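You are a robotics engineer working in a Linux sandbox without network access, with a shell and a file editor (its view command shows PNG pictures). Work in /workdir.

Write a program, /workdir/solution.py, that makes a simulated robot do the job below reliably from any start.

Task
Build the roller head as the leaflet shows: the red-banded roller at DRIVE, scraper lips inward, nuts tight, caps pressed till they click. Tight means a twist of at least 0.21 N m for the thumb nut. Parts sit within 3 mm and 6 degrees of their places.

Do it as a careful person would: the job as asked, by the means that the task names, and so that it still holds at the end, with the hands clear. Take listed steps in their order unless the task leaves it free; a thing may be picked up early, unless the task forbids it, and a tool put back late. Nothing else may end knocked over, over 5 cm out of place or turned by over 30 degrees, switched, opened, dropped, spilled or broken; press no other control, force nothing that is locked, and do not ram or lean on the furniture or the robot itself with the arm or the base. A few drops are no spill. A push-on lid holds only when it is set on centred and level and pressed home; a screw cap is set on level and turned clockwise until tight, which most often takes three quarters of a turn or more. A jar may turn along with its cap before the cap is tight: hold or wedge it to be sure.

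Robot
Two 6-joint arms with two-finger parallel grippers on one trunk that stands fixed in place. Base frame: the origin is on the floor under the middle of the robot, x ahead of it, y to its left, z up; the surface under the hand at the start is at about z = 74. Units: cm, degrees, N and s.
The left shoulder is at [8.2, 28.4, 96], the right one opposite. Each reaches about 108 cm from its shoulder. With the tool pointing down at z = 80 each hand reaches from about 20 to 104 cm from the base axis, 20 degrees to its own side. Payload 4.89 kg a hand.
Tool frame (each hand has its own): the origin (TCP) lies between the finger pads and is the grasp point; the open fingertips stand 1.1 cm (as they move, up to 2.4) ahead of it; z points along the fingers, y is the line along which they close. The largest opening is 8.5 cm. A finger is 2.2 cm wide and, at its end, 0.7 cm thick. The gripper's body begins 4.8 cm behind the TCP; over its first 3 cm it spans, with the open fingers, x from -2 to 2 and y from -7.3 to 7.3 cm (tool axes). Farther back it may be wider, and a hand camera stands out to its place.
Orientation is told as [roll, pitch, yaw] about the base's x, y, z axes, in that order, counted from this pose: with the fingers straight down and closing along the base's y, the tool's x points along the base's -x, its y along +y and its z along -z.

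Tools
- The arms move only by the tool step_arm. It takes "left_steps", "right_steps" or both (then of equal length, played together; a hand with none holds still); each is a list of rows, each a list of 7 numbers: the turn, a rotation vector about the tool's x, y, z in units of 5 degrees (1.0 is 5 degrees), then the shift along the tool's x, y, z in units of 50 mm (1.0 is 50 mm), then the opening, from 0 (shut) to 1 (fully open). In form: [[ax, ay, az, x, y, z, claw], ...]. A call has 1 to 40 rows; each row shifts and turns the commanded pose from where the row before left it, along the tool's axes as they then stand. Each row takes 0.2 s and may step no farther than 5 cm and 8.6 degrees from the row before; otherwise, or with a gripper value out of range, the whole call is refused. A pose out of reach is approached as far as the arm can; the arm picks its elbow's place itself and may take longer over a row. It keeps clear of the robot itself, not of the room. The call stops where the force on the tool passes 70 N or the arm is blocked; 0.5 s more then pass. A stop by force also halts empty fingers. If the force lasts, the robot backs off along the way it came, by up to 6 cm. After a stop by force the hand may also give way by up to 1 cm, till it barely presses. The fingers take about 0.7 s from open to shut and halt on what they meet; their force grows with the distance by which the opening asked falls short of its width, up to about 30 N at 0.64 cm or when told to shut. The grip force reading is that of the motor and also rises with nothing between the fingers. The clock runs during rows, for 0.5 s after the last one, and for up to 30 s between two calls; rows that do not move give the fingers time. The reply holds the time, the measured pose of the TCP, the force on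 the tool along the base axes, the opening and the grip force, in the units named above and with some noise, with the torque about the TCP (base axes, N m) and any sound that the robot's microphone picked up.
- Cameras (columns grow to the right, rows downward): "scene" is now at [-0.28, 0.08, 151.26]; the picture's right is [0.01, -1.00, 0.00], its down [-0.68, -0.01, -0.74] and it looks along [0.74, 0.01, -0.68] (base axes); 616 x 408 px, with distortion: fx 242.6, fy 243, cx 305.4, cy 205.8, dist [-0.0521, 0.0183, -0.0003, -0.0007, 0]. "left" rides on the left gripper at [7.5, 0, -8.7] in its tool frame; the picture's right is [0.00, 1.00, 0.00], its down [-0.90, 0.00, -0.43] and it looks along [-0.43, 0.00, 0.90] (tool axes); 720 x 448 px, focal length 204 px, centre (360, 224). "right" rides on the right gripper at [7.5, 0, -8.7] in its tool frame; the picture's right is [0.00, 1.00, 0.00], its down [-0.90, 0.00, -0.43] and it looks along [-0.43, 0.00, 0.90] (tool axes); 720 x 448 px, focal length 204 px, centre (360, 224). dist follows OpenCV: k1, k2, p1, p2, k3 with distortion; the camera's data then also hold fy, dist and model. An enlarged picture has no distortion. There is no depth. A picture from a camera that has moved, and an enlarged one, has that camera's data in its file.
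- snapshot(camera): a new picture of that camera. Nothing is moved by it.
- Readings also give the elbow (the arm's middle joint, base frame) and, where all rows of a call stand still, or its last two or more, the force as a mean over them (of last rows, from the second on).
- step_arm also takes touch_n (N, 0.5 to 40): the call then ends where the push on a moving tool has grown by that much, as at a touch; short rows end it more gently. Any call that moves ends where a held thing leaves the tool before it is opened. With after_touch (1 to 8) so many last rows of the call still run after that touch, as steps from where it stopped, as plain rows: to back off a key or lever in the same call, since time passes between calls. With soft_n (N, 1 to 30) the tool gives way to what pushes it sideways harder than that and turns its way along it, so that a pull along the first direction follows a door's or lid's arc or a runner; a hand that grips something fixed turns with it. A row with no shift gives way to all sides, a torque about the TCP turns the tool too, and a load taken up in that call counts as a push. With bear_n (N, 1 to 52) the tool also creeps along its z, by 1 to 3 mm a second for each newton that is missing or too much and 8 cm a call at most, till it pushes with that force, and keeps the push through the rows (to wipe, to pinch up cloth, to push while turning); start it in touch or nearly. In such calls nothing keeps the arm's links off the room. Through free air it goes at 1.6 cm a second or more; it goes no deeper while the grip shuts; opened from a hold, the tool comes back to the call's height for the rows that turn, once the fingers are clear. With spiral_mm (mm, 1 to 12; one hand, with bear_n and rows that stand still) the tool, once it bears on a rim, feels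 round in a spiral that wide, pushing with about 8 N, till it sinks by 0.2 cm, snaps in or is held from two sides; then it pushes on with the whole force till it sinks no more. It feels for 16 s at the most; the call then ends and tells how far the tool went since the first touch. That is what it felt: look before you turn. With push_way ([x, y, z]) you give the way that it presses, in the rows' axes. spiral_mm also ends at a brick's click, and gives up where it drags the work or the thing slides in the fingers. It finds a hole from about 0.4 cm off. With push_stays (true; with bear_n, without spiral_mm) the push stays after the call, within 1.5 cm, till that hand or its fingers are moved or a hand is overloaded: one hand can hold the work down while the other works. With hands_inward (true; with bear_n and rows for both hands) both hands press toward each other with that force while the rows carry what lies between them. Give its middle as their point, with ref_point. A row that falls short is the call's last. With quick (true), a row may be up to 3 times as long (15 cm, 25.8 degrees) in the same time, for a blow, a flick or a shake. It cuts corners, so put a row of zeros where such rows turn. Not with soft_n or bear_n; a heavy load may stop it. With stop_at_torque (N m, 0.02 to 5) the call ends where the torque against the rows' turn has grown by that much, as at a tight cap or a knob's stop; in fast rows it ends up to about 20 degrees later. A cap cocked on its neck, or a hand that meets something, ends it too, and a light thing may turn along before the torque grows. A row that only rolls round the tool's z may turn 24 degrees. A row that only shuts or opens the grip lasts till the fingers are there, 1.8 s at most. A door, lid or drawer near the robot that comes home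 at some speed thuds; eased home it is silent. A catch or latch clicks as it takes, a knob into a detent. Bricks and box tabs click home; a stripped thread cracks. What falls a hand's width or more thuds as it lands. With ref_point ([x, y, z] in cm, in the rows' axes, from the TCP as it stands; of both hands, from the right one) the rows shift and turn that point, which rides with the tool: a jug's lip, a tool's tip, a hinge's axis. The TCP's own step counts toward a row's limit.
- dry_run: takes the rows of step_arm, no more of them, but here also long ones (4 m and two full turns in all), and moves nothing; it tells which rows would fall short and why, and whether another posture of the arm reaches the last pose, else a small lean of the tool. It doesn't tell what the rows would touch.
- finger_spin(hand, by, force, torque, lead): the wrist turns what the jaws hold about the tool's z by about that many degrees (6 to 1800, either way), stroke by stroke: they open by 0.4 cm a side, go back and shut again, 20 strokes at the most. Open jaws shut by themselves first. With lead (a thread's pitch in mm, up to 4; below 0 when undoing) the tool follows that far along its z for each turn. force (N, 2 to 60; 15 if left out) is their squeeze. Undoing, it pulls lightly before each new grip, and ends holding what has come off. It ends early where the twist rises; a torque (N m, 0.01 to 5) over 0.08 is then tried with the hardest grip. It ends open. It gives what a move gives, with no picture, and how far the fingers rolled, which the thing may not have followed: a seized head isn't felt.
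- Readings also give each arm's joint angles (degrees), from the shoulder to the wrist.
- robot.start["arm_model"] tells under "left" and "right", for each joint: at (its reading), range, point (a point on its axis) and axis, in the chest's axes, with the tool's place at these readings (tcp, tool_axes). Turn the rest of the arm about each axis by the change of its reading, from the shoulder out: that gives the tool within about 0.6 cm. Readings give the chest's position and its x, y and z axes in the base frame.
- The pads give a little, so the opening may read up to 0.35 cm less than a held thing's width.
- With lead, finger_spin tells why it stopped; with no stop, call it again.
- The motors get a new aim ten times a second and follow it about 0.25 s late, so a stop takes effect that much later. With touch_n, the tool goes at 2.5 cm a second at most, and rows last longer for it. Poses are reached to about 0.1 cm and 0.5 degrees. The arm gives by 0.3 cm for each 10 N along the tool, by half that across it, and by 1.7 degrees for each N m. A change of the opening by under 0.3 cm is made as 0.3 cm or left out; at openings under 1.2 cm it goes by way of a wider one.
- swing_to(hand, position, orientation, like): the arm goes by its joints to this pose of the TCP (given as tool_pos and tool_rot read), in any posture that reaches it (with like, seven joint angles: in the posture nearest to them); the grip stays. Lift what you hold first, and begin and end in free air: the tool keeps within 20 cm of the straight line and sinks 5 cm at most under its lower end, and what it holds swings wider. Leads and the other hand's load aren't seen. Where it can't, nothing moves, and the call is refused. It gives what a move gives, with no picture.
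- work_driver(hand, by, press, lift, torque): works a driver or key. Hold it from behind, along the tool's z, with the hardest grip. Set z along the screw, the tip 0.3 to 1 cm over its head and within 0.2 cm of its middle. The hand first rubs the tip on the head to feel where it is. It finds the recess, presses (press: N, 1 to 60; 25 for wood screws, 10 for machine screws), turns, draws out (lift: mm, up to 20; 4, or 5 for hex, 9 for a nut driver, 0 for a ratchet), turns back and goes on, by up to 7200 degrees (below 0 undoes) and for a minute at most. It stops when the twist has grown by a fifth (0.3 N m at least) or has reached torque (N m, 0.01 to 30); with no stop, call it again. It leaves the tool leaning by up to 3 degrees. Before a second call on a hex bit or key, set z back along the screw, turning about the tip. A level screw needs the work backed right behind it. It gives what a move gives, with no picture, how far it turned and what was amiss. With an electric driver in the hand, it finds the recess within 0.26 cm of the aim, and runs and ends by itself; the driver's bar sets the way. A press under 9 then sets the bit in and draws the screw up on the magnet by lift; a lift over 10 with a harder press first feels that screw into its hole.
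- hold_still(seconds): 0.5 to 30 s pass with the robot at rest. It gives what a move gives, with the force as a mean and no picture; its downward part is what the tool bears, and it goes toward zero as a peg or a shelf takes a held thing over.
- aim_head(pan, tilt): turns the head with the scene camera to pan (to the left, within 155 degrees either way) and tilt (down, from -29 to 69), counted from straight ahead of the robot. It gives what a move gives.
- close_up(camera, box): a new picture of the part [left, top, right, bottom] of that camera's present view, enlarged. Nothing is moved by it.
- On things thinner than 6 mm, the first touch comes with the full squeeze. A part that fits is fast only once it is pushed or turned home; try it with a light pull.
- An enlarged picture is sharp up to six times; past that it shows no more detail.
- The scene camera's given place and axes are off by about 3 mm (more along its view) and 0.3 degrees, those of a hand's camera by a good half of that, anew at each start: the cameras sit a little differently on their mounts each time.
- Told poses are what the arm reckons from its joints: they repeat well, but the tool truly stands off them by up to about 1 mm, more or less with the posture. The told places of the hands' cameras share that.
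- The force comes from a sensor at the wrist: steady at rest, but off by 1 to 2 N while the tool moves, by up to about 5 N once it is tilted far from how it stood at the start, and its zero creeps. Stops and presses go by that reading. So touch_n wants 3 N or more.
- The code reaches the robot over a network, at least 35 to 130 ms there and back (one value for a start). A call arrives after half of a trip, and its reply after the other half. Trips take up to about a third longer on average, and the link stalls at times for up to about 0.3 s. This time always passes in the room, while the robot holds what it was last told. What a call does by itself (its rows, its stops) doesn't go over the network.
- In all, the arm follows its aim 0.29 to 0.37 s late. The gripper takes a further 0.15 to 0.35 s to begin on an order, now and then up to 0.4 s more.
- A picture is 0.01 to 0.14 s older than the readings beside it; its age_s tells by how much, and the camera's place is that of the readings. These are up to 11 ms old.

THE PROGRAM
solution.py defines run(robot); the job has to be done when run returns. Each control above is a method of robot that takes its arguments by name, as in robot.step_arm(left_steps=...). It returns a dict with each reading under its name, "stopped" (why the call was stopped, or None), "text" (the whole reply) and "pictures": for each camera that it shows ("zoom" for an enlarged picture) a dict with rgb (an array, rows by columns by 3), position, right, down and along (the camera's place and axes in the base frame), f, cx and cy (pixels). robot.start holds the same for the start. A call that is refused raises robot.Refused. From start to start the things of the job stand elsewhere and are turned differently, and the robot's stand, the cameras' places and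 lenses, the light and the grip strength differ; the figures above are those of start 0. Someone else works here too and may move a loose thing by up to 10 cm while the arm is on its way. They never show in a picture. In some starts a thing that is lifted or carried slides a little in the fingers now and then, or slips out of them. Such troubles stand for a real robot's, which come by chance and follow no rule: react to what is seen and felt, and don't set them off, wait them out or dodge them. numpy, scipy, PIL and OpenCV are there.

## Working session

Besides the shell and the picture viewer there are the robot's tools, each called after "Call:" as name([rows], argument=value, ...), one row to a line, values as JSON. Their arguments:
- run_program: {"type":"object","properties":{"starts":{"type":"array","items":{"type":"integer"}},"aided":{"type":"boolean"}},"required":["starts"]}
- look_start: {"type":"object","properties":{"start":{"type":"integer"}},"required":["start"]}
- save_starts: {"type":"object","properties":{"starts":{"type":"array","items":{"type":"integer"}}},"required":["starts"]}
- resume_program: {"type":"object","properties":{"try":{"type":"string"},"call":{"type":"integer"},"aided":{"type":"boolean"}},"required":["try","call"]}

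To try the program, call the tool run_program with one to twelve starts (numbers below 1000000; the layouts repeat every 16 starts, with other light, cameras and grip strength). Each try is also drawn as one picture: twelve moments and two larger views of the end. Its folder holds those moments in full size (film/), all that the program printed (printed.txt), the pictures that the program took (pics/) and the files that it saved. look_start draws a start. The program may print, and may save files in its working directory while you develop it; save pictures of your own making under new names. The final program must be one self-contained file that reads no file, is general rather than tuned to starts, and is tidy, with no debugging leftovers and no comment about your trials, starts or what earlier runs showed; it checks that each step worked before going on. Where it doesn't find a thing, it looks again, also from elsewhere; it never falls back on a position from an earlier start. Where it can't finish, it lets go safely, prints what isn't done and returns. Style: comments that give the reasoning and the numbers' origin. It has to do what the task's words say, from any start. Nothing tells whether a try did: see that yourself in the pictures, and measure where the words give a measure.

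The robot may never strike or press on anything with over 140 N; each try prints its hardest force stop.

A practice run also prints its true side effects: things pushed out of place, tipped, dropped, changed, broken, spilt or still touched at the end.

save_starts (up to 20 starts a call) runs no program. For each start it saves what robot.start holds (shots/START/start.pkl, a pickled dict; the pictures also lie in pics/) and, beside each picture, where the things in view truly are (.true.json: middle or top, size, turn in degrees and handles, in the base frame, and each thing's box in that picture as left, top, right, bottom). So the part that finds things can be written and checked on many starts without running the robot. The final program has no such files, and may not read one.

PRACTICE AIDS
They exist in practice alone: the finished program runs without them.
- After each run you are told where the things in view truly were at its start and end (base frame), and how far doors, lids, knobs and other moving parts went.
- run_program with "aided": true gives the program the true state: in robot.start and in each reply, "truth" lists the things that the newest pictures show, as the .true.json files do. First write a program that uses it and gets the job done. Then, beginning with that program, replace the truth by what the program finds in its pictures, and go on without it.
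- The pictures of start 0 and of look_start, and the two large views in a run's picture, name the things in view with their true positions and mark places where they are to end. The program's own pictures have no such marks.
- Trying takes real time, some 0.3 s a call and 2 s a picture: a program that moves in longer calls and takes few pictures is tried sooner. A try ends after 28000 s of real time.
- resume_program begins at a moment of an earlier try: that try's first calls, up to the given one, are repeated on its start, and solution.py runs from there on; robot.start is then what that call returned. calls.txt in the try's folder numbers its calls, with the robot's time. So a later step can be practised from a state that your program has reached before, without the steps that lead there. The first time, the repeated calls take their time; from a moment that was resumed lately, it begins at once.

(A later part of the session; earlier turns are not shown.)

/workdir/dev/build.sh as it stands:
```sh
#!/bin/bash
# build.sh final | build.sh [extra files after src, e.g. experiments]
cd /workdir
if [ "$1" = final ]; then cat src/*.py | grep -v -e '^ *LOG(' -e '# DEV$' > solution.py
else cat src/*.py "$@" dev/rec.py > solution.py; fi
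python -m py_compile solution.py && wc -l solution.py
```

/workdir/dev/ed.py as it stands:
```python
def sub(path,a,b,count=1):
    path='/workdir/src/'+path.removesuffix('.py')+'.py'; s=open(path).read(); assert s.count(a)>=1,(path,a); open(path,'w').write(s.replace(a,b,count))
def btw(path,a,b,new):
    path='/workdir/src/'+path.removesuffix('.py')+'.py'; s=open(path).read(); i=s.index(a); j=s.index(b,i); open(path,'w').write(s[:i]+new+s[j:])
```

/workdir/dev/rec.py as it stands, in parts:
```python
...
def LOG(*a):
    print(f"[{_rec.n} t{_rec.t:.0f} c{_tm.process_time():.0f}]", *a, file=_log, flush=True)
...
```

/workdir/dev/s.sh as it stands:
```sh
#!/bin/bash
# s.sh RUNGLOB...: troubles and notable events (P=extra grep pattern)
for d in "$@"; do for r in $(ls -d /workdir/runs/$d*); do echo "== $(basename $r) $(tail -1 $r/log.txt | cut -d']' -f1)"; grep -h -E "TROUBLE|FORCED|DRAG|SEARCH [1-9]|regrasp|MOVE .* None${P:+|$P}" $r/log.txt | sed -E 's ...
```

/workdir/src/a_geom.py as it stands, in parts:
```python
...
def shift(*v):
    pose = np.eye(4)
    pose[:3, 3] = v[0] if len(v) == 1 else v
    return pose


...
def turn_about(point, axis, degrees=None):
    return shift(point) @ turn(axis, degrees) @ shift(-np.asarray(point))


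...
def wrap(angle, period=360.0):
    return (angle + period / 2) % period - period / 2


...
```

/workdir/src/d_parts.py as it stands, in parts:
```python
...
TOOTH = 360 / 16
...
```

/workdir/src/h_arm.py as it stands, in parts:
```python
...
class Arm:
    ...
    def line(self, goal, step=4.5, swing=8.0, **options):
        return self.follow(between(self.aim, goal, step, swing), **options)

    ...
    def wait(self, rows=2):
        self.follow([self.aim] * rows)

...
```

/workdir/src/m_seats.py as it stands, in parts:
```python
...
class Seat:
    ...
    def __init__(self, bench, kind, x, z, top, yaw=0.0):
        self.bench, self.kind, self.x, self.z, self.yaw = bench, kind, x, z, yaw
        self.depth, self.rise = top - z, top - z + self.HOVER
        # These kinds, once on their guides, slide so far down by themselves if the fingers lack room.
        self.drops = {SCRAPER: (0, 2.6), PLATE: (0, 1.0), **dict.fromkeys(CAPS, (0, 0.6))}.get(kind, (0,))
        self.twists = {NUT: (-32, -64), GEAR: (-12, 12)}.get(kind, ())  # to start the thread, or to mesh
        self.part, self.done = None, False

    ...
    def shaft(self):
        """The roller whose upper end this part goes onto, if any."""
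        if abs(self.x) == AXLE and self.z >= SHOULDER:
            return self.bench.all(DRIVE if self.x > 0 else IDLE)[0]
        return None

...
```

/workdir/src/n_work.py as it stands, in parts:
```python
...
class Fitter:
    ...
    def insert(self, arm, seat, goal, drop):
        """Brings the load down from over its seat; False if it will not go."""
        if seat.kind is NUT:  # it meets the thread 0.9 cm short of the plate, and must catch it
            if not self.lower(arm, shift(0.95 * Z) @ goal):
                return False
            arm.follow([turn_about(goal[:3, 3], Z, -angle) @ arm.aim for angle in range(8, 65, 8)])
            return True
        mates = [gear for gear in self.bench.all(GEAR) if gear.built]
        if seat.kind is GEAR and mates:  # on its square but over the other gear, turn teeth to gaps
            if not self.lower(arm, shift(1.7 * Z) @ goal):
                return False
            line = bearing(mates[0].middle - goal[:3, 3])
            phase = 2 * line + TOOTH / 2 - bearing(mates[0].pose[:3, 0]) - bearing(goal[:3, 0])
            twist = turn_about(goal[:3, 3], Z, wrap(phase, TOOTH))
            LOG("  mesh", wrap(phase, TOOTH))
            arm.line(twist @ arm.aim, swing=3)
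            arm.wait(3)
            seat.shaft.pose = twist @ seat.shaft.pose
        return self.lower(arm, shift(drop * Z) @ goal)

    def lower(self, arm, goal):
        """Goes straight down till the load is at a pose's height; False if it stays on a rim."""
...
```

Call:
run_program(starts=[224,225,226,227,228,229,230,231], aided=true)

```text
start 224: the program ran to its end; ended at 1378 s after 758 calls; force stops 0; side effects: none; picture: runs/029_start224/film.png
truly, at the start (base frame, cm): roller head frame middle [83.6, 3.6, 81.3], turned -92.0 degrees; bronze bush middle [74.9, 47.8, 74.9], turned -94.0 degrees; bronze bush middle [76.9, 16.8, 74.9], turned -173.0 degrees; bronze bush middle [78.1, 38.8, 75.7], turned 80.0 degrees; bronze bush middle [69.4, 28.9, 74.9], turned -98.0 degrees; idle roller middle [90.1, 44.8, 82.3], turned 27.0 degrees; roller scraper middle [84.2, 39.6, 79.6], turned -90.0 degrees; nylon gear middle [70.9, 4.6, 74.7], turned 125.0 degrees; drive roller middle [101.7, 35.9, 82.2], turned 124.0 degrees; roller scraper middle [83.8, 34.2, 79.6], turned 28.0 degrees; nylon gear middle [85.2, -25.8, 75.5], turned -80.0 degrees; bearing plate middle [93.7, -24.5, 76.3], turned -90.0 degrees; chain sprocket middle [83.8, -44.3, 74.7], turned 35.0 degrees; thumb nut middle [78.7, -14.6, 75.6], turned -32.0 degrees; green shaft cap middle [68.8, -24.3, 74.7], turned 66.0 degrees; thumb nut middle [75.5, -5.0, 74.8], turned 2.0 degrees
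truly, at the end (base frame, cm): roller head frame middle [83.6, 3.6, 81.3], turned -92.0 degrees; bronze bush middle [83.5, 1.0, 87.1], turned 177.0 degrees; bronze bush middle [83.7, 6.2, 76.1], turned 155.0 degrees; bronze bush middle [83.7, 6.2, 87.1], turned 123.0 degrees; bronze bush middle [83.5, 1.0, 76.1], turned -135.0 degrees; idle roller middle [83.7, 6.2, 82.9], turned -17.0 degrees; roller scraper middle [83.3, -3.5, 81.0], turned 88.0 degrees; nylon gear middle [83.7, 6.2, 88.7], turned 73.0 degrees; drive roller middle [83.5, 1.0, 83.6], turned 107.0 degrees; roller scraper middle [83.9, 10.8, 81.0], turned -92.0 degrees; nylon gear middle [83.5, 1.0, 88.7], turned 22.0 degrees; bearing plate middle [83.6, 3.6, 86.7], turned -92.0 degrees; chain sprocket middle [83.5, 1.0, 90.1], turned 107.0 degrees; thumb nut middle [83.2, -4.4, 88.0], turned -62.0 degrees; green shaft cap middle [83.7, 6.2, 90.2], turned 80.0 degrees; thumb nut middle [83.9, 11.6, 88.0], turned -41.0 degrees
Setback: the sprocket slipped out of the fingers.
The roller head is built.

start 225: the program ran to its end; ended at 1451 s after 782 calls; force stops 0; side effects: none; picture: runs/029_start225/film.png
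truly, at the start (base frame, cm): roller head frame middle [77.1, -2.5, 81.3], turned -168.0 degrees; bronze bush middle [68.7, 46.4, 74.9], turned 46.0 degrees; bronze bush middle [88.2, 44.3, 74.9], turned 21.0 degrees; bronze bush middle [85.1, 49.7, 74.9], turned -127.0 degrees; bronze bush middle [83.8, 18.6, 75.7], turned -75.0 degrees; idle roller middle [92.6, 45.1, 76.7], turned -14.0 degrees; roller scraper middle [78.6, 34.9, 79.6], turned 79.0 degrees; nylon gear middle [102.5, -34.0, 74.7], turned 97.0 degrees; drive roller middle [98.7, 27.7, 82.2], turned 30.0 degrees; roller scraper middle [80.0, 22.6, 79.6], turned -92.0 degrees; nylon gear middle [78.7, -30.0, 75.5], turned -90.0 degrees; bearing plate middle [88.7, -29.5, 76.3], turned -90.0 degrees; chain sprocket middle [64.4, -39.7, 74.7], turned -51.0 degrees; thumb nut middle [75.1, -12.7, 74.8], turned 138.0 degrees; green shaft cap middle [71.9, -29.3, 75.5], turned -45.0 degrees; thumb nut middle [65.8, -28.3, 74.8], turned 56.0 degrees
truly, at the end (base frame, cm): roller head frame middle [77.1, -2.5, 81.3], turned -168.0 degrees; bronze bush middle [79.6, -2.0, 76.1], turned -1.0 degrees; bronze bush middle [74.6, -3.0, 87.1], turned -12.0 degrees; bronze bush middle [74.6, -3.0, 76.1], turned -49.0 degrees; idle roller middle [79.6, -2.0, 82.9], turned -78.0 degrees; roller scraper middle [84.0, -1.1, 81.0], turned -168.0 degrees; nylon gear middle [74.6, -3.0, 88.7], turned 92.0 degrees; drive roller middle [74.6, -3.0, 83.6], turned 7.0 degrees; roller scraper middle [70.1, -4.0, 81.0], turned 12.0 degrees; nylon gear middle [79.6, -2.0, 88.7], turned -79.0 degrees; bearing plate middle [77.1, -2.5, 86.7], turned 12.0 degrees; chain sprocket middle [74.6, -3.0, 90.1], turned 7.0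 degrees; thumb nut middle [69.3, -4.2, 88.0], turned 92.0 degrees; green shaft cap middle [79.6, -2.0, 90.2], turned -33.0 degrees; thumb nut middle [84.9, -0.9, 88.0], turned 88.0 degrees; red shaft cap middle [74.6, -3.0, 91.6], turned -81.0 degrees
The roller head is built.

start 226: the program ran to its end; ended at 1460 s after 747 calls; force stops 0; side effects: none; picture: runs/029_start226/film.png
truly, at the start (base frame, cm): roller head frame middle [76.6, 0.1, 81.3], turned 151.0 degrees; bronze bush middle [77.2, 37.0, 75.7], turned -96.0 degrees; bronze bush middle [98.4, 30.7, 74.9], turned -111.0 degrees; bronze bush middle [76.4, 21.1, 75.7], turned -143.0 degrees; bronze bush middle [64.2, 32.9, 74.9], turned 7.0 degrees; idle roller middle [95.7, 41.6, 81.5], turned -109.0 degrees; roller scraper middle [79.3, 44.4, 78.8], turned 22.0 degrees; nylon gear middle [89.3, -51.1, 74.7], turned 154.0 degrees; drive roller middle [97.2, 15.6, 76.5], turned -173.0 degrees; roller scraper middle [75.7, 31.3, 79.6], turned 89.0 degrees; nylon gear middle [78.2, -34.4, 75.5], turned -11.0 degrees; bearing plate middle [88.7, -29.5, 76.3], turned -90.0 degrees; chain sprocket middle [69.5, -40.0, 75.5], turned 9.0 degrees; thumb nut middle [72.8, -12.2, 74.8], turned 37.0 degrees; green shaft cap middle [64.0, -30.7, 74.7], turned 102.0 degrees; thumb nut middle [62.6, -22.7, 74.8], turned -53.0 degrees
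truly, at the end (base frame, cm): roller head frame middle [76.6, 0.1, 81.3], turned 151.0 degrees; bronze bush middle [74.2, 1.4, 87.1], turned -124.0 degrees; bronze bush middle [78.8, -1.1, 87.1], turned -139.0 degrees; bronze bush middle [74.3, 1.3, 76.1], turned -112.0 degrees; bronze bush middle [78.8, -1.1, 76.1], turned 24.0 degrees; idle roller middle [78.8, -1.2, 82.9], turned -151.0 degrees; roller scraper middle [82.8, -3.3, 81.0], turned 151.0 degrees; nylon gear middle [74.3, 1.4, 88.7], turned 126.0 degrees; drive roller middle [74.3, 1.4, 83.6], turned 121.0 degrees; roller scraper middle [70.3, 3.5, 81.0], turned -29.0 degrees; nylon gear middle [78.8, -1.2, 88.7], turned -60.0 degrees; bearing plate middle [76.5, 0.1, 86.7], turned -28.0 degrees; chain sprocket middle [74.3, 1.4, 90.1], turned 31.0 degrees; thumb nut middle [69.5, 3.9, 88.0], turned 13.0 degrees; green shaft cap middle [78.8, -1.1, 90.3], turned 87.0 degrees; thumb nut middle [83.6, -3.8, 88.0], turned -64.0 degrees
The roller head is built.

start 227: the program ran to its end; ended at 1550 s after 817 calls; force stops 0; side effects: none; picture: runs/029_start227/film.png
truly, at the start (base frame, cm): roller head frame middle [80.7, -12.8, 81.3], turned -176.0 degrees; bronze bush middle [64.3, -1.0, 74.9], turned 52.0 degrees; bronze bush middle [76.2, 5.5, 75.7], turned -68.0 degrees; bronze bush middle [73.1, 18.9, 75.7], turned 120.0 degrees; bronze bush middle [80.3, 32.2, 74.9], turned 101.0 degrees; idle roller middle [97.4, 16.9, 81.5], turned 180.0 degrees; roller scraper middle [85.4, 28.5, 79.6], turned -78.0 degrees; nylon gear middle [92.5, -24.2, 75.1], turned 115.0 degrees; drive roller middle [93.0, -7.0, 76.5], turned -166.0 degrees; roller scraper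 middle [84.5, 13.1, 79.6], turned 113.0 degrees; nylon gear middle [81.0, -40.9, 75.5], turned -75.0 degrees; bearing plate middle [88.7, -39.5, 76.3], turned -90.0 degrees; chain sprocket middle [83.9, -55.3, 74.7], turned 160.0 degrees; thumb nut middle [65.3, -21.4, 74.8], turned 174.0 degrees; green shaft cap middle [73.5, -41.1, 75.5], turned 18.0 degrees; thumb nut middle [64.5, -32.2, 74.8], turned -66.0 degrees
truly, at the end (base frame, cm): roller head frame middle [80.7, -12.8, 81.3], turned -176.0 degrees; bronze bush middle [83.3, -12.6, 76.1], turned 70.0 degrees; bronze bush middle [78.1, -12.9, 76.1], turned -64.0 degrees; bronze bush middle [83.3, -12.6, 87.1], turned 94.0 degrees; idle roller middle [83.3, -12.6, 82.9], turned 169.0 degrees; roller scraper middle [87.9, -12.3, 81.0], turned -177.0 degrees; nylon gear middle [83.3, -12.6, 88.7], turned 79.0 degrees; drive roller middle [78.1, -13.0, 83.6], turned 49.0 degrees; roller scraper middle [73.6, -13.2, 81.0], turned 3.0 degrees; nylon gear middle [78.1, -12.9, 88.7], turned -38.0 degrees; bearing plate middle [80.6, -12.8, 86.7], turned 4.0 degrees; chain sprocket middle [78.1, -12.9, 90.1], turned -132.0 degrees; thumb nut middle [72.7, -13.3, 88.0], turned 165.0 degrees; green shaft cap middle [83.3, -12.6, 90.2], turned 6.0 degrees; thumb nut middle [88.7, -12.3, 88.0], turned -56.0 degrees; red shaft cap middle [78.1, -12.9, 91.6], turned -99.0 degrees
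Setback: the bush is no longer where it was.
The roller head is built.

start 228: the program ran to its end; ended at 1510 s after 912 calls; force stops 0; side effects: none; picture: runs/029_start228/film.png
truly, at the start (base frame, cm): roller head frame middle [82.3, -7.7, 81.3], turned 0.0 degrees; bronze bush middle [67.2, -5.7, 74.9], turned 14.0 degrees; bronze bush middle [66.2, 0.8, 74.9], turned 10.0 degrees; bronze bush middle [89.2, 2.9, 74.9], turned 155.0 degrees; bronze bush middle [86.9, 30.9, 75.7], turned -68.0 degrees; idle roller middle [96.8, 20.7, 81.5], turned -135.0 degrees; roller scraper middle [78.5, 28.9, 79.6], turned -113.0 degrees; nylon gear middle [85.7, -18.2, 74.7], turned 115.0 degrees; drive roller middle [89.2, 13.5, 83.2], turned -90.0 degrees; roller scraper middle [81.1, 13.4, 79.6], turned 128.0 degrees; nylon gear middle [78.7, -40.0, 75.5], turned -90.0 degrees; bearing plate middle [88.7, -39.5, 76.3], turned -90.0 degrees; chain sprocket middle [67.6, -18.4, 74.7], turned 58.0 degrees; thumb nut middle [63.4, -26.4, 74.8], turned -128.0 degrees; green shaft cap middle [68.3, -45.6, 75.5], turned -73.0 degrees; thumb nut middle [64.4, -38.8, 74.8], turned -113.0 degrees
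truly, at the end (base frame, cm): roller head frame middle [82.3, -7.7, 81.3], turned 0.0 degrees; bronze bush middle [79.6, -7.7, 76.1], turned 14.0 degrees; bronze bush middle [84.9, -7.7, 76.1], turned 33.0 degrees; bronze bush middle [79.7, -7.7, 87.1], turned 169.0 degrees; idle roller middle [79.6, -7.7, 82.9], turned -150.0 degrees; roller scraper middle [89.4, -7.7, 81.0], turned -177.0 degrees; nylon gear middle [79.6, -7.7, 88.7], turned 120.0 degrees; drive roller middle [84.9, -7.7, 83.6], turned -104.0 degrees; roller scraper middle [75.1, -7.7, 81.0], turned 1.0 degrees; nylon gear middle [84.9, -7.7, 88.7], turned -107.0 degrees; bearing plate middle [82.3, -7.7, 86.7], turned 1.0 degrees; chain sprocket middle [84.9, -7.7, 90.1], turned 77.0 degrees; thumb nut middle [74.3, -7.7, 88.0], turned -138.0 degrees; green shaft cap middle [79.6, -7.7, 90.2], turned -43.0 degrees; thumb nut middle [90.3, -7.6, 88.0], turned -97.0 degrees; red shaft cap middle [84.9, -7.7, 91.6], turned 160.0 degrees
The roller head is built.

start 229: the program ran to its end; ended at 1586 s after 867 calls; force stops 0; side effects: none; picture: runs/029_start229/film.png
truly, at the start (base frame, cm): roller head frame middle [79.0, 8.8, 81.3], turned 73.0 degrees; bronze bush middle [70.7, 56.6, 74.9], turned -60.0 degrees; bronze bush middle [92.6, 14.0, 74.9], turned -142.0 degrees; bronze bush middle [67.4, 19.2, 74.9], turned 8.0 degrees; idle roller middle [92.8, 47.5, 82.3], turned -90.0 degrees; roller scraper middle [83.0, 47.4, 79.6], turned -84.0 degrees; nylon gear middle [92.6, -0.9, 74.7], turned -80.0 degrees; drive roller middle [101.4, 38.9, 76.5], turned -65.0 degrees; roller scraper middle [76.5, 43.1, 79.6], turned 23.0 degrees; nylon gear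 middle [80.9, -22.1, 75.5], turned -92.0 degrees; bearing plate middle [90.9, -22.0, 76.3], turned -92.0 degrees; chain sprocket middle [82.6, -32.3, 75.5], turned 104.0 degrees; thumb nut middle [65.0, -7.3, 74.8], turned -170.0 degrees; green shaft cap middle [74.4, -22.4, 75.5], turned 0.0 degrees; thumb nut middle [70.2, -18.7, 75.6], turned 162.0 degrees; red shaft cap middle [75.0, -33.2, 75.5], turned 169.0 degrees
truly, at the end (base frame, cm): roller head frame middle [79.0, 8.8, 81.3], turned 73.0 degrees; bronze bush middle [79.8, 11.3, 87.1], turned -108.0 degrees; bronze bush middle [78.2, 6.3, 76.1], turned -7.0 degrees; idle roller middle [78.2, 6.3, 82.9], turned -107.0 degrees; roller scraper middle [81.1, 15.6, 81.0], turned -107.0 degrees; nylon gear middle [78.3, 6.3, 88.7], turned -18.0 degrees; drive roller middle [79.8, 11.3, 83.6], turned -123.0 degrees; roller scraper middle [77.0, 1.9, 81.0], turned 73.0 degrees; nylon gear middle [79.8, 11.3, 88.7], turned -30.0 degrees; bearing plate middle [79.0, 8.8, 86.7], turned -107.0 degrees; chain sprocket middle [79.8, 11.3, 90.1], turned 146.0 degrees; thumb nut middle [76.7, 1.2, 88.0], turned -163.0 degrees; green shaft cap middle [78.2, 6.3, 90.2], turned 42.0 degrees; thumb nut middle [81.3, 16.5, 88.0], turned 118.0 degrees; red shaft cap middle [79.8, 11.3, 91.6], turned 53.0 degrees
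Setback: the nut is no longer where it was.
Setback: the red cap slipped out of the fingers.
The roller head is built.

start 230: the program ran to its end; ended at 1608 s after 1035 calls; force stops 0; side effects: none; picture: runs/029_start230/film.png
truly, at the start (base frame, cm): roller head frame middle [90.1, -8.2, 81.3], turned -59.0 degrees; bronze bush middle [98.0, 38.4, 74.9], turned 14.0 degrees; bronze bush middle [69.1, 12.1, 74.9], turned 22.0 degrees; bronze bush middle [70.5, 19.9, 74.9], turned 93.0 degrees; idle roller middle [94.2, 29.0, 82.5], turned -90.0 degrees; roller scraper middle [82.6, 36.4, 79.6], turned 59.0 degrees; nylon gear middle [74.9, 2.9, 74.7], turned -130.0 degrees; drive roller middle [103.6, 25.8, 82.2], turned -93.0 degrees; roller scraper middle [84.2, 18.6, 79.6], turned -90.0 degrees; nylon gear middle [84.7, -31.5, 75.5], turned 33.0 degrees; bearing plate middle [93.7, -34.5, 76.3], turned -90.0 degrees; chain sprocket middle [86.7, -49.7, 74.7], turned 90.0 degrees; thumb nut middle [74.7, -8.7, 74.8], turned 98.0 degrees; green shaft cap middle [76.3, -37.2, 75.5], turned -169.0 degrees; thumb nut middle [76.9, -28.1, 75.6], turned -48.0 degrees; red shaft cap middle [69.1, -44.8, 74.7], turned -155.0 degrees
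truly, at the end (base frame, cm): roller head frame middle [90.1, -8.2, 81.3], turned -59.0 degrees; bronze bush middle [88.7, -6.0, 87.1], turned -70.0 degrees; bronze bush middle [91.4, -10.4, 76.1], turned 11.0 degrees; bronze bush middle [88.7, -6.0, 76.1], turned 138.0 degrees; idle roller middle [88.7, -6.0, 82.9], turned -120.0 degrees; roller scraper middle [93.7, -14.3, 81.0], turned 121.0 degrees; nylon gear middle [88.7, -6.0, 88.7], turned 150.0 degrees; drive roller middle [91.4, -10.4, 83.6], turned -119.0 degrees; roller scraper middle [86.5, -2.1, 81.0], turned -59.0 degrees; nylon gear middle [91.4, -10.4, 88.7], turned -31.0 degrees; bearing plate middle [90.1, -8.2, 86.7], turned 121.0 degrees; chain sprocket middle [91.4, -10.4, 90.1], turned 151.0 degrees; thumb nut middle [86.0, -1.3, 88.0], turned 105.0 degrees; green shaft cap middle [88.7, -6.0, 90.2], turned -154.0 degrees; thumb nut middle [94.2, -15.1, 88.0], turned -30.0 degrees; red shaft cap middle [91.4, -10.4, 91.6], turned -125.0 degrees
The roller head is built.

start 231: the program ran to its end; ended at 1369 s after 757 calls; force stops 0; side effects: none; picture: runs/029_start231/film.png
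truly, at the start (base frame, cm): roller head frame middle [81.7, -3.8, 81.3], turned -89.0 degrees; bronze bush middle [64.2, 13.2, 74.9], turned 39.0 degrees; bronze bush middle [96.0, 3.4, 74.9], turned 83.0 degrees; bronze bush middle [66.4, 35.9, 74.9], turned -36.0 degrees; bronze bush middle [65.3, 24.1, 74.9], turned 87.0 degrees; idle roller middle [106.9, 39.3, 76.5], turned -58.0 degrees; roller scraper middle [86.3, 34.7, 79.6], turned 83.0 degrees; nylon gear middle [69.7, 0.9, 74.7], turned 116.0 degrees; drive roller middle [101.7, 30.1, 76.5], turned 20.0 degrees; roller scraper middle [78.7, 27.7, 79.6], turned -143.0 degrees; nylon gear middle [79.1, -37.7, 75.5], turned -88.0 degrees; bearing plate middle [89.1, -36.9, 76.3], turned -88.0 degrees; chain sprocket middle [71.1, -51.3, 75.3], turned -26.0 degrees; thumb nut middle [68.5, -10.1, 74.8], turned -179.0 degrees; green shaft cap middle [62.0, -31.1, 74.7], turned 75.0 degrees; thumb nut middle [70.5, -34.7, 75.6], turned -88.0 degrees
truly, at the end (base frame, cm): roller head frame middle [81.7, -3.8, 81.3], turned -89.0 degrees; bronze bush middle [81.6, -1.2, 76.1], turned 40.0 degrees; bronze bush middle [81.6, -1.2, 87.1], turned 54.0 degrees; bronze bush middle [81.7, -6.4, 87.1], turned 58.0 degrees; idle roller middle [81.6, -1.2, 82.9], turned -30.0 degrees; roller scraper middle [81.7, -10.9, 81.0], turned 92.0 degrees; nylon gear middle [81.6, -1.2, 88.7], turned 150.0 degrees; drive roller middle [81.7, -6.4, 83.6], turned -135.0 degrees; roller scraper middle [81.6, 3.3, 81.0], turned -89.0 degrees; nylon gear middle [81.7, -6.4, 88.7], turned 43.0 degrees; bearing plate middle [81.7, -3.8, 86.7], turned -89.0 degrees; chain sprocket middle [81.7, -6.4, 90.1], turned 45.0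 degrees; thumb nut middle [81.6, 4.2, 88.0], turned 170.0 degrees; green shaft cap middle [81.6, -1.2, 90.2], turned 1.0 degrees; thumb nut middle [81.8, -11.8, 88.0], turned -99.0 degrees; red shaft cap middle [81.7, -6.4, 91.6], turned -145.0 degrees
The roller head is built.
```

```bash
cd /workdir && cat > /tmp/e1.py <<'E'
exec(open('/workdir/dev/ed.py').read())
btw('n_work','''            twist = turn_about(goal[:3, 3], Z, wrap(phase, TOOTH))''','''        return self.lower(arm, shift(drop * Z) @ goal)''','''            angle, start = wrap(phase, TOOTH), arm.aim
            LOG("  mesh", angle)
            # It has 4 degrees of play on the square, so it goes that much farther and back.
            for twist in (turn_about(goal[:3, 3], Z, angle + extra) for extra in (4 * np.sign(angle), 0)):
                arm.line(twist @ start, swing=3)
                arm.wait(3)
            seat.shaft.pose = twist @ seat.shaft.pose
''')
sub('m_seats','GEAR: (-12, 12)','GEAR: (-15, 15)')
E
python /tmp/e1.py; dev/build.sh; P="HEARD thud" dev/s.sh 029; for r in runs/029*; do echo "== $(basename $r) grip $(grep -h gripped $r/log.txt | awk '{print $NF}' | sort -n | awk '{a[NR]=$1}END{print a[int(NR/2)]}') $(grep -h -E "twists|STROKES" $r/log.txt | sed -E 's/^\[[^]]*\] *//; s/ +/ /g; s/0\.([0-9])([] ])/0.\10\2/g; s/0\.//g; s/twists //; s/STROKES (.)[a-z]* ([0-9]*).*/|\1\2/' | paste -sd' ' | cut -c1-330)"; done; grep -h "seat .* cap" runs/029*/log.txt | grep True | awk '{print $5,$(NF-1)}' | paste -sd' '
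```

```text
2940 solution.py
== 029_start224 [758 t1378 c65
[615] HEARD thud;[616] ! the sprocket slipped 
== 029_start225 [782 t1451 c176
[123] MOVE idle roller left None 14.0 lean 40
== 029_start226 [747 t1460 c74
[94] MOVE drive roller left None 4.9 lean 21;[174] SEARCH 1;[177] SEARCH 2
== 029_start227 [817 t1550 c77
[98] MOVE drive roller right None 2.2 lean 12;[209] MOVE scraper left None 0.2 lean 0;[320] ! the bush is no longer where it was 
== 029_start228 [912 t1510 c62

== 029_start229 [867 t1586 c109
[98] MOVE drive roller left None 2.2 lean 10;[326] ! the nut is no longer where it was ;[726] HEARD thud;[727] ! the red cap slipped ;[758] DRAG red cap right [78.4 -19.1 78.6] [0. 0. -1.] [-2.5 4.2 0.] 0.0;[769] MOVE red cap right None 11.7 lean 60
== 029_start230 [1035 t1608 c91
[171] MOVE scraper left None 0.3 lean 0
== 029_start231 [757 t1369 c91
[127] MOVE idle roller left None 3.7 lean 32
== 029_start224 grip 32.7 |l00 [10 10 11 09 23 18 16 22 24 28 32 30 ] |r00 [08 05 01 07 02 08 06 17 15 15 27 23 29 21 32 31]
== 029_start225 grip 34.5 |r00 [10 13 17 15 22 20 24 28 28 28 38 41] |r9 [10 16 12 23 21 23 24 23 30 33]
== 029_start226 grip 29.7 |r00 [11 04 09 11 13 16 19 14 17 09 06 14 20 18 20 25 28 34 34] |r00 [06 03 10 11 08 02 07 11 14 21 16 20 28 26 29 35 37]
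== 029_start227 grip 33.8 |r00 [11 10 13 13 18 19 25 29 20 29 31 37] |r9 [07 10 10 13 11 17 15 21 21 21 32 32]
== 029_start228 grip 22.7 |r00 [ 08 04 01 -01 -05 07 07 10 07 10 14 17 18 18 21 22 26 31 30 ] |r9 [07 07 09 12 15 15 15 16 19 21 25 24 21 15 19 07 17 14 09 10 ] [ 14 10 07 10 04 03 -05  17 23 25 27 27 19 18 19 20 09 16 14] [ 19 16 07 14 07 10 07 -02 -02 -02 13 25 30 25 17 25 22 22 18 18] [ 20 16 18 16 14 12 07 02 03 -03 01 15 22 29 25 23 29 15 18 16]
== 029_start229 grip 23.8 |r00 [-02 01  10 08 11 12 15 16 17 15 14 22 22 32 27 32] |l00 [ 05 08 02 05 08 03 06 07 -02 04 11 06 12 12 09 09 17 25 25 30 ] [14 23 30 21 38]
== 029_start230 grip 30.8 |r9 [11 12 15 13 19 17 21 26 19 32 37] |r9 [ 10 09 08 12 13 11 14 12 11 04 05 -03 09 13 17 19 14 17 20 27] [19 21 25 32 27 31]
== 029_start231 grip 33.6 |l00 [12 10 13 17 18 20 24 19 20 24 35 34] |r00 [10 10 11 14 16 16 20 26 18 29 35 30 39]
red -0.04] green -0.94] red -0.32] green -0.79] red -0.41] green 0.54] red -0.41] green -1.29] red ] green -1.37] red -0.05] green -0.82] red 0.09] green -0.64] red ] green -0.75]
```

Call:
run_program(starts=[232,233,234,235,236,237,238,239], aided=true)

```text
start 232: the program ran to its end; ended at 1389 s after 824 calls; force stops 0; side effects: none; picture: runs/030_start232/film.png
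truly, at the start (base frame, cm): roller head frame middle [86.7, -5.5, 81.3], turned -90.0 degrees; bronze bush middle [71.6, -1.4, 74.9], turned -138.0 degrees; bronze bush middle [96.1, 20.3, 75.7], turned -59.0 degrees; bronze bush middle [73.3, -8.5, 74.9], turned -24.0 degrees; bronze bush middle [94.2, 33.7, 75.7], turned -42.0 degrees; idle roller middle [103.5, 24.7, 81.5], turned -87.0 degrees; roller scraper middle [85.2, 34.6, 79.6], turned -58.0 degrees; nylon gear middle [70.6, -16.1, 74.7], turned 107.0 degrees; drive roller middle [95.4, 11.0, 82.2], turned -41.0 degrees; roller scraper middle [86.7, 21.3, 79.6], turned -79.0 degrees; nylon gear middle [84.2, -34.3, 75.5], turned 36.0 degrees; bearing plate middle [95.2, -37.5, 76.3], turned -86.0 degrees; chain sprocket middle [97.1, -8.2, 74.7], turned -128.0 degrees; thumb nut middle [78.8, -19.9, 74.8], turned -129.0 degrees; green shaft cap middle [80.8, -43.3, 75.5], turned 173.0 degrees; thumb nut middle [69.1, -34.5, 74.8], turned -6.0 degrees
truly, at the end (base frame, cm): roller head frame middle [86.7, -5.5, 81.3], turned -90.0 degrees; bronze bush middle [86.7, -2.9, 76.1], turned 147.0 degrees; bronze bush middle [86.7, -8.1, 76.1], turned -9.0 degrees; bronze bush middle [86.7, -8.1, 87.1], turned -105.0 degrees; idle roller middle [86.7, -2.9, 82.9], turned -90.0 degrees; roller scraper middle [86.7, -12.7, 81.0], turned 90.0 degrees; nylon gear middle [86.7, -2.9, 88.7], turned 179.0 degrees; drive roller middle [86.7, -8.1, 83.6], turned -58.0 degrees; roller scraper middle [86.7, 1.6, 81.0], turned -90.0 degrees; nylon gear middle [86.7, -8.1, 88.7], turned 123.0 degrees; bearing plate middle [86.7, -5.5, 86.7], turned 90.0 degrees; chain sprocket middle [86.7, -8.1, 90.1], turned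 -148.0 degrees; thumb nut middle [86.7, -13.5, 88.0], turned -140.0 degrees; green shaft cap middle [86.7, -2.9, 90.2], turned -157.0 degrees; thumb nut middle [86.7, 2.5, 88.0], turned 13.0 degrees; red shaft cap middle [86.7, -8.1, 91.6], turned 29.0 degrees
The roller head is built.

start 233: the program ran to its end; ended at 1519 s after 869 calls; force stops 0; side effects: none; picture: runs/030_start233/film.png
truly, at the start (base frame, cm): roller head frame middle [86.3, -1.2, 81.3], turned 84.0 degrees; bronze bush middle [71.2, 9.3, 74.9], turned 57.0 degrees; bronze bush middle [68.4, 45.3, 74.9], turned -35.0 degrees; bronze bush middle [75.0, -0.8, 74.9], turned -71.0 degrees; bronze bush middle [66.9, -7.0, 74.9], turned 80.0 degrees; idle roller middle [94.8, 32.9, 81.5], turned -175.0 degrees; roller scraper middle [76.8, 38.7, 79.6], turned 18.0 degrees; nylon gear middle [75.3, -50.1, 74.7], turned -82.0 degrees; drive roller middle [98.2, 25.7, 82.2], turned 107.0 degrees; roller scraper middle [83.4, 29.0, 79.6], turned -50.0 degrees; nylon gear middle [76.6, -33.7, 75.5], turned -87.0 degrees; bearing plate middle [88.7, -29.5, 76.3], turned -90.0 degrees; chain sprocket middle [101.5, -29.0, 74.7], turned -7.0 degrees; thumb nut middle [74.1, -16.8, 75.6], turned 146.0 degrees; green shaft cap middle [64.1, -31.2, 74.7], turned 95.0 degrees; thumb nut middle [65.1, -21.8, 74.8], turned -127.0 degrees
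truly, at the end (base frame, cm): roller head frame middle [86.2, -1.2, 81.3], turned 84.0 degrees; bronze bush middle [86.5, 1.5, 76.1], turned 50.0 degrees; bronze bush middle [86.6, 1.5, 87.1], turned -69.0 degrees; bronze bush middle [86.0, -3.8, 76.1], turned -63.0 degrees; bronze bush middle [86.0, -3.8, 87.1], turned 89.0 degrees; idle roller middle [86.0, -3.8, 82.9], turned 144.0 degrees; roller scraper middle [85.5, -8.2, 81.0], turned 83.0 degrees; nylon gear middle [86.6, 1.5, 88.7], turned -9.0 degrees; drive roller middle [86.5, 1.5, 83.6], turned 83.0 degrees; roller scraper middle [87.1, 6.0, 81.0], turned -96.0 degrees; nylon gear middle [86.0, -3.8, 88.7], turned -37.0 degrees; bearing plate middle [86.3, -1.2, 86.7], turned -96.0 degrees; chain sprocket middle [86.6, 1.5, 90.1], turned -7.0 degrees; thumb nut middle [85.4, -9.1, 88.0], turned -141.0 degrees; green shaft cap middle [86.0, -3.8, 90.2], turned 149.0 degrees; thumb nut middle [87.1, 6.8, 88.0], turned -158.0 degrees
Setback: the sprocket is no longer where it was.
The roller head is built.

start 234: the program ran to its end; ended at 1692 s after 991 calls; force stops 0; side effects: none; picture: runs/030_start234/film.png
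truly, at the start (base frame, cm): roller head frame middle [84.5, -4.6, 81.3], turned 46.0 degrees; bronze bush middle [69.2, 10.5, 74.9], turned -178.0 degrees; bronze bush middle [64.3, 26.9, 74.9], turned 38.0 degrees; bronze bush middle [65.7, 15.4, 74.9], turned 12.0 degrees; bronze bush middle [97.4, 9.1, 74.9], turned 82.0 degrees; idle roller middle [94.0, 38.9, 82.3], turned -56.0 degrees; roller scraper middle [87.6, 40.1, 79.6], turned -75.0 degrees; nylon gear middle [67.7, 0.1, 74.7], turned -178.0 degrees; drive roller middle [94.0, 22.3, 83.0], turned -24.0 degrees; roller scraper middle [78.0, 30.3, 79.6], turned -88.0 degrees; nylon gear middle [82.0, -30.8, 75.5], turned -89.0 degrees; bearing plate middle [92.0, -30.2, 76.3], turned -89.0 degrees; chain sprocket middle [76.2, -50.7, 74.7], turned 55.0 degrees; thumb nut middle [67.3, -6.4, 74.8], turned -50.0 degrees; green shaft cap middle [65.7, -34.2, 74.7], turned -161.0 degrees; thumb nut middle [73.2, -26.2, 75.6], turned -14.0 degrees
truly, at the end (base frame, cm): roller head frame middle [84.5, -4.6, 81.3], turned 46.0 degrees; bronze bush middle [82.6, -6.5, 76.1], turned 167.0 degrees; bronze bush middle [86.2, -2.8, 87.1], turned 9.0 degrees; bronze bush middle [82.6, -6.5, 87.1], turned -2.0 degrees; idle roller middle [82.6, -6.5, 82.9], turned -89.0 degrees; roller scraper middle [89.5, 0.5, 81.0], turned -134.0 degrees; nylon gear middle [82.6, -6.5, 88.7], turned -179.0 degrees; drive roller middle [86.3, -2.8, 83.6], turned -34.0 degrees; roller scraper middle [79.5, -9.7, 81.0], turned 45.0 degrees; nylon gear middle [86.3, -2.8, 88.7], turned -34.0 degrees; bearing plate middle [84.4, -4.7, 86.7], turned -134.0 degrees; chain sprocket middle [86.3, -2.8, 90.1], turned 58.0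 degrees; thumb nut middle [78.9, -10.3, 88.0], turned -74.0 degrees; green shaft cap middle [82.6, -6.5, 90.3], turned -130.0 degrees; thumb nut middle [90.1, 1.1, 88.0], turned 4.0 degrees; red shaft cap middle [86.3, -2.8, 91.6], turned 127.0 degrees
Setback: the plate slipped out of the fingers.
Setback: the nut is no longer where it was.
The roller head is built.

start 235: the program ran to its end; ended at 1598 s after 961 calls; force stops 0; side effects: none; picture: runs/030_start235/film.png
truly, at the start (base frame, cm): roller head frame middle [84.3, 1.1, 81.3], turned -8.0 degrees; bronze bush middle [73.6, 43.2, 75.7], turned 38.0 degrees; bronze bush middle [88.7, 13.3, 74.9], turned -110.0 degrees; bronze bush middle [88.7, 33.0, 75.7], turned -130.0 degrees; bronze bush middle [98.8, 29.8, 74.9], turned 118.0 degrees; idle roller middle [98.9, 39.0, 81.5], turned 43.0 degrees; roller scraper middle [80.7, 43.7, 79.6], turned -134.0 degrees; nylon gear middle [76.1, -40.0, 75.1], turned 82.0 degrees; drive roller middle [83.7, 15.4, 76.7], turned 134.0 degrees; roller scraper middle [79.2, 28.6, 79.6], turned -90.0 degrees; nylon gear middle [79.8, -28.8, 75.5], turned 60.0 degrees; bearing plate middle [88.7, -24.5, 76.3], turned -90.0 degrees; chain sprocket middle [68.6, -4.9, 74.7], turned 147.0 degrees; thumb nut middle [80.4, -10.1, 74.8], turned -121.0 degrees; green shaft cap middle [68.2, -25.6, 75.5], turned -124.0 degrees; thumb nut middle [63.0, -13.3, 74.8], turned -92.0 degrees
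truly, at the end (base frame, cm): roller head frame middle [84.3, 1.1, 81.3], turned -8.0 degrees; bronze bush middle [86.9, 0.8, 87.1], turned -2.0 degrees; bronze bush middle [86.9, 0.8, 76.1], turned 128.0 degrees; bronze bush middle [81.7, 1.5, 87.1], turned 89.0 degrees; idle roller middle [81.7, 1.5, 82.9], turned 22.0 degrees; roller scraper middle [91.3, 0.2, 81.0], turned 170.0 degrees; nylon gear middle [86.9, 0.8, 88.7], turned -162.0 degrees; drive roller middle [86.9, 0.8, 83.6], turned 19.0 degrees; roller scraper middle [77.2, 2.1, 81.0], turned -8.0 degrees; nylon gear middle [81.7, 1.5, 88.7], turned 22.0 degrees; bearing plate middle [84.3, 1.1, 86.7], turned 172.0 degrees; chain sprocket middle [86.9, 0.7, 90.1], turned 108.0 degrees; thumb nut middle [76.3, 2.2, 88.0], turned 145.0 degrees; green shaft cap middle [81.7, 1.5, 90.2], turned -100.0 degrees; thumb nut middle [92.2, 0.1, 88.0], turned -81.0 degrees; red shaft cap middle [86.9, 0.8, 91.6], turned 0.0 degrees
The roller head is built.

start 236: the program ran to its end; ended at 1391 s after 815 calls; force stops 0; side effects: none; picture: runs/030_start236/film.png
truly, at the start (base frame, cm): roller head frame middle [84.5, 7.9, 81.3], turned -158.0 degrees; bronze bush middle [72.7, 21.0, 74.9], turned -154.0 degrees; bronze bush middle [96.2, 56.1, 74.9], turned -113.0 degrees; bronze bush middle [69.7, 28.8, 74.9], turned 69.0 degrees; bronze bush middle [78.6, 57.8, 74.9], turned 67.0 degrees; idle roller middle [101.5, 43.8, 81.5], turned 81.0 degrees; roller scraper middle [90.3, 56.4, 75.9], turned -13.0 degrees; nylon gear middle [101.4, -22.7, 75.1], turned -96.0 degrees; drive roller middle [94.8, 28.6, 83.0], turned -26.0 degrees; roller scraper middle [87.7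, 39.8, 79.6], turned -4.0 degrees; nylon gear middle [81.4, -22.8, 75.5], turned 115.0 degrees; bearing plate middle [93.7, -19.5, 76.3], turned -90.0 degrees; chain sprocket middle [83.7, -12.5, 75.5], turned 34.0 degrees; thumb nut middle [69.7, -1.1, 74.8], turned 49.0 degrees; green shaft cap middle [70.4, -24.4, 74.7], turned -46.0 degrees; thumb nut middle [71.4, -19.8, 75.1], turned 161.0 degrees
truly, at the end (base frame, cm): roller head frame middle [84.5, 7.9, 81.3], turned -158.0 degrees; bronze bush middle [82.0, 6.9, 76.1], turned -177.0 degrees; bronze bush middle [86.8, 8.9, 87.1], turned -136.0 degrees; bronze bush middle [86.8, 8.9, 76.1], turned 46.0 degrees; bronze bush middle [82.0, 6.9, 87.1], turned 29.0 degrees; idle roller middle [86.8, 8.9, 82.9], turned 97.0 degrees; roller scraper middle [91.0, 10.5, 81.0], turned -158.0 degrees; nylon gear middle [86.8, 8.9, 88.7], turned -83.0 degrees; drive roller middle [82.0, 6.9, 83.6], turned -40.0 degrees; roller scraper middle [77.8, 5.2, 81.0], turned 22.0 degrees; nylon gear middle [82.0, 6.9, 88.7], turned 139.0 degrees; bearing plate middle [84.4, 7.9, 86.7], turned -158.0 degrees; chain sprocket middle [82.0, 6.9, 90.1], turned 49.0 degrees; thumb nut middle [77.1, 4.9, 88.0], turned 72.0 degrees; green shaft cap middle [86.8, 8.9, 90.2], turned -39.0 degrees; thumb nut middle [91.9, 10.9, 88.0], turned -39.0 degrees
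The roller head is built.

start 237: the program ran to its end; ended at 1718 s after 972 calls; force stops 0; side effects: none; picture: runs/030_start237/film.png
truly, at the start (base frame, cm): roller head frame middle [86.9, 9.6, 81.3], turned 12.0 degrees; bronze bush middle [95.4, 51.0, 75.7], turned 38.0 degrees; bronze bush middle [80.7, 20.3, 74.9], turned -9.0 degrees; bronze bush middle [84.7, 51.0, 75.7], turned 7.0 degrees; bronze bush middle [105.1, 11.4, 74.9], turned -174.0 degrees; idle roller middle [94.7, 30.4, 77.3], turned 17.0 degrees; roller scraper middle [76.6, 42.7, 79.6], turned 178.0 degrees; nylon gear middle [80.0, -12.5, 75.3], turned 30.0 degrees; drive roller middle [79.8, 28.1, 77.3], turned 106.0 degrees; roller scraper middle [85.6, 38.6, 79.6], turned 24.0 degrees; nylon gear middle [94.1, -23.1, 75.5], turned 76.0 degrees; bearing plate middle [102.0, -22.3, 76.3], turned -91.0 degrees; chain sprocket middle [76.1, -24.3, 74.7], turned -83.0 degrees; thumb nut middle [76.6, -2.4, 74.8], turned -108.0 degrees; green shaft cap middle [85.6, -25.8, 75.5], turned 166.0 degrees; thumb nut middle [82.0, -19.7, 75.6], turned 19.0 degrees
truly, at the end (base frame, cm): roller head frame middle [86.9, 9.6, 81.3], turned 12.0 degrees; bronze bush middle [84.4, 9.1, 87.1], turned 19.0 degrees; bronze bush middle [84.4, 9.1, 76.1], turned -12.0 degrees; bronze bush middle [89.5, 10.2, 76.1], turned -130.0 degrees; bronze bush middle [89.5, 10.1, 87.1], turned 139.0 degrees; idle roller middle [84.4, 9.1, 82.9], turned 147.0 degrees; roller scraper middle [93.9, 11.1, 81.0], turned -168.0 degrees; nylon gear middle [84.4, 9.0, 88.7], turned 148.0 degrees; drive roller middle [89.5, 10.1, 83.6], turned 22.0 degrees; roller scraper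 middle [80.0, 8.1, 81.0], turned 12.0 degrees; nylon gear middle [89.5, 10.1, 88.7], turned 113.0 degrees; bearing plate middle [86.9, 9.6, 86.7], turned -168.0 degrees; chain sprocket middle [89.5, 10.1, 90.1], turned -68.0 degrees; thumb nut middle [79.1, 8.0, 88.0], turned -122.0 degrees; green shaft cap middle [84.4, 9.1, 90.2], turned -167.0 degrees; thumb nut middle [94.7, 11.3, 88.0], turned 45.0 degrees
The roller head is built.

start 238: the program ran to its end; ended at 1066 s after 577 calls; force stops 0; side effects: none; picture: runs/030_start238/film.png
truly, at the start (base frame, cm): roller head frame middle [81.6, -0.6, 81.3], turned -178.0 degrees; bronze bush middle [90.7, 37.3, 74.9], turned -160.0 degrees; bronze bush middle [81.6, 37.8, 74.9], turned -76.0 degrees; bronze bush middle [77.2, -13.5, 74.9], turned -155.0 degrees; bronze bush middle [96.2, -9.6, 74.9], turned 62.0 degrees; idle roller middle [102.6, 28.3, 81.5], turned -75.0 degrees; roller scraper middle [81.1, 30.3, 79.6], turned -103.0 degrees; nylon gear middle [79.0, -55.0, 74.7], turned -127.0 degrees; drive roller middle [89.3, 11.7, 83.0], turned 109.0 degrees; roller scraper middle [85.4, 18.9, 79.6], turned -81.0 degrees; nylon gear middle [83.7, -35.0, 75.5], turned -90.0 degrees; bearing plate middle [93.7, -34.5, 76.3], turned -90.0 degrees; chain sprocket middle [91.5, -17.2, 74.7], turned 159.0 degrees; thumb nut middle [68.7, -9.1, 74.8], turned -118.0 degrees; green shaft cap middle [70.9, -38.0, 74.9], turned 55.0 degrees; thumb nut middle [68.0, -33.8, 74.8], turned 66.0 degrees
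truly, at the end (base frame, cm): roller head frame middle [81.6, -0.6, 81.3], turned -178.0 degrees; bronze bush middle [84.2, -0.5, 87.1], turned -164.0 degrees; bronze bush middle [79.0, -0.7, 87.1], turned -113.0 degrees; bronze bush middle [79.0, -0.7, 76.1], turned -137.0 degrees; idle roller middle [84.2, -0.5, 82.9], turned -86.0 degrees; roller scraper middle [88.7, -0.4, 81.0], turned -178.0 degrees; nylon gear middle [79.0, -55.0, 74.7], turned -127.0 degrees; drive roller middle [79.0, -0.7, 83.6], turned 92.0 degrees; roller scraper middle [74.5, -0.8, 81.0], turned 2.0 degrees; nylon gear middle [83.7, -35.0, 75.5], turned -90.0 degrees; bearing plate middle [81.6, -0.6, 86.7], turned -178.0 degrees; chain sprocket middle [91.5, -17.2, 74.7], turned 159.0 degrees; thumb nut middle [68.7, -9.1, 74.8], turned -118.0 degrees; green shaft cap middle [70.9, -38.0, 74.9], turned 55.0 degrees; thumb nut middle [68.0, -33.8, 74.8], turned 66.0 degrees; red shaft cap middle [75.2, -43.2, 75.5], turned -90.0 degrees
Setback: the bush at the IDLE end is not in its place.
Setback: no bush is to be seen.
Setback: no bush is to be seen.
Setback: no bush is to be seen.
Not done: bush at the IDLE end, nut at the DRIVE end, nut at the IDLE end, gear at the IDLE end, gear at the DRIVE end, sprocket at the DRIVE end, red cap at the DRIVE end, green cap at the IDLE end.

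start 239: the program ran to its end; ended at 1430 s after 822 calls; force stops 0; side effects: none; picture: runs/030_start239/film.png
truly, at the start (base frame, cm): roller head frame middle [87.6, -2.0, 81.3], turned -93.0 degrees; bronze bush middle [75.5, 44.8, 74.9], turned 49.0 degrees; bronze bush middle [96.8, -5.4, 74.9], turned 136.0 degrees; bronze bush middle [97.5, 2.4, 74.9], turned 10.0 degrees; bronze bush middle [86.5, 46.3, 74.9], turned -92.0 degrees; idle roller middle [94.6, 47.8, 76.5], turned -179.0 degrees; roller scraper middle [79.8, 35.0, 79.6], turned -3.0 degrees; nylon gear middle [74.4, 4.8, 74.7], turned -116.0 degrees; drive roller middle [85.9, 16.1, 83.0], turned -156.0 degrees; roller scraper middle [79.7, 19.1, 79.6], turned -94.0 degrees; nylon gear middle [86.0, -39.5, 75.5], turned -84.0 degrees; bearing plate middle [95.9, -38.0, 76.3], turned -84.0 degrees; chain sprocket middle [70.5, -7.2, 74.7], turned 154.0 degrees; thumb nut middle [76.4, -19.2, 74.8], turned -32.0 degrees; green shaft cap middle [75.2, -40.3, 75.5], turned 76.0 degrees; thumb nut middle [68.7, -25.2, 74.8], turned 141.0 degrees
truly, at the end (base frame, cm): roller head frame middle [87.6, -2.0, 81.3], turned -93.0 degrees; idle roller middle [87.7, 0.6, 82.9], turned -48.0 degrees; roller scraper middle [87.3, -9.2, 81.0], turned 87.0 degrees; nylon gear middle [87.7, 0.6, 88.7], turned -138.0 degrees; drive roller middle [87.5, -4.7, 83.6], turned -169.0 degrees; roller scraper middle [87.9, 5.1, 81.0], turned -93.0 degrees; nylon gear middle [87.5, -4.7, 88.7], turned 9.0 degrees; bearing plate middle [87.6, -2.0, 86.7], turned 87.0 degrees; chain sprocket middle [87.5, -4.7, 90.1], turned -170.0 degrees; thumb nut middle [87.2, -10.0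, 88.0], turned -46.0 degrees; green shaft cap middle [87.7, 0.6, 90.2], turned 118.0 degrees; thumb nut middle [88.0, 5.9, 88.0], turned 159.0 degrees; red shaft cap middle [87.5, -4.7, 91.6], turned -58.0 degrees
The roller head is built.
```

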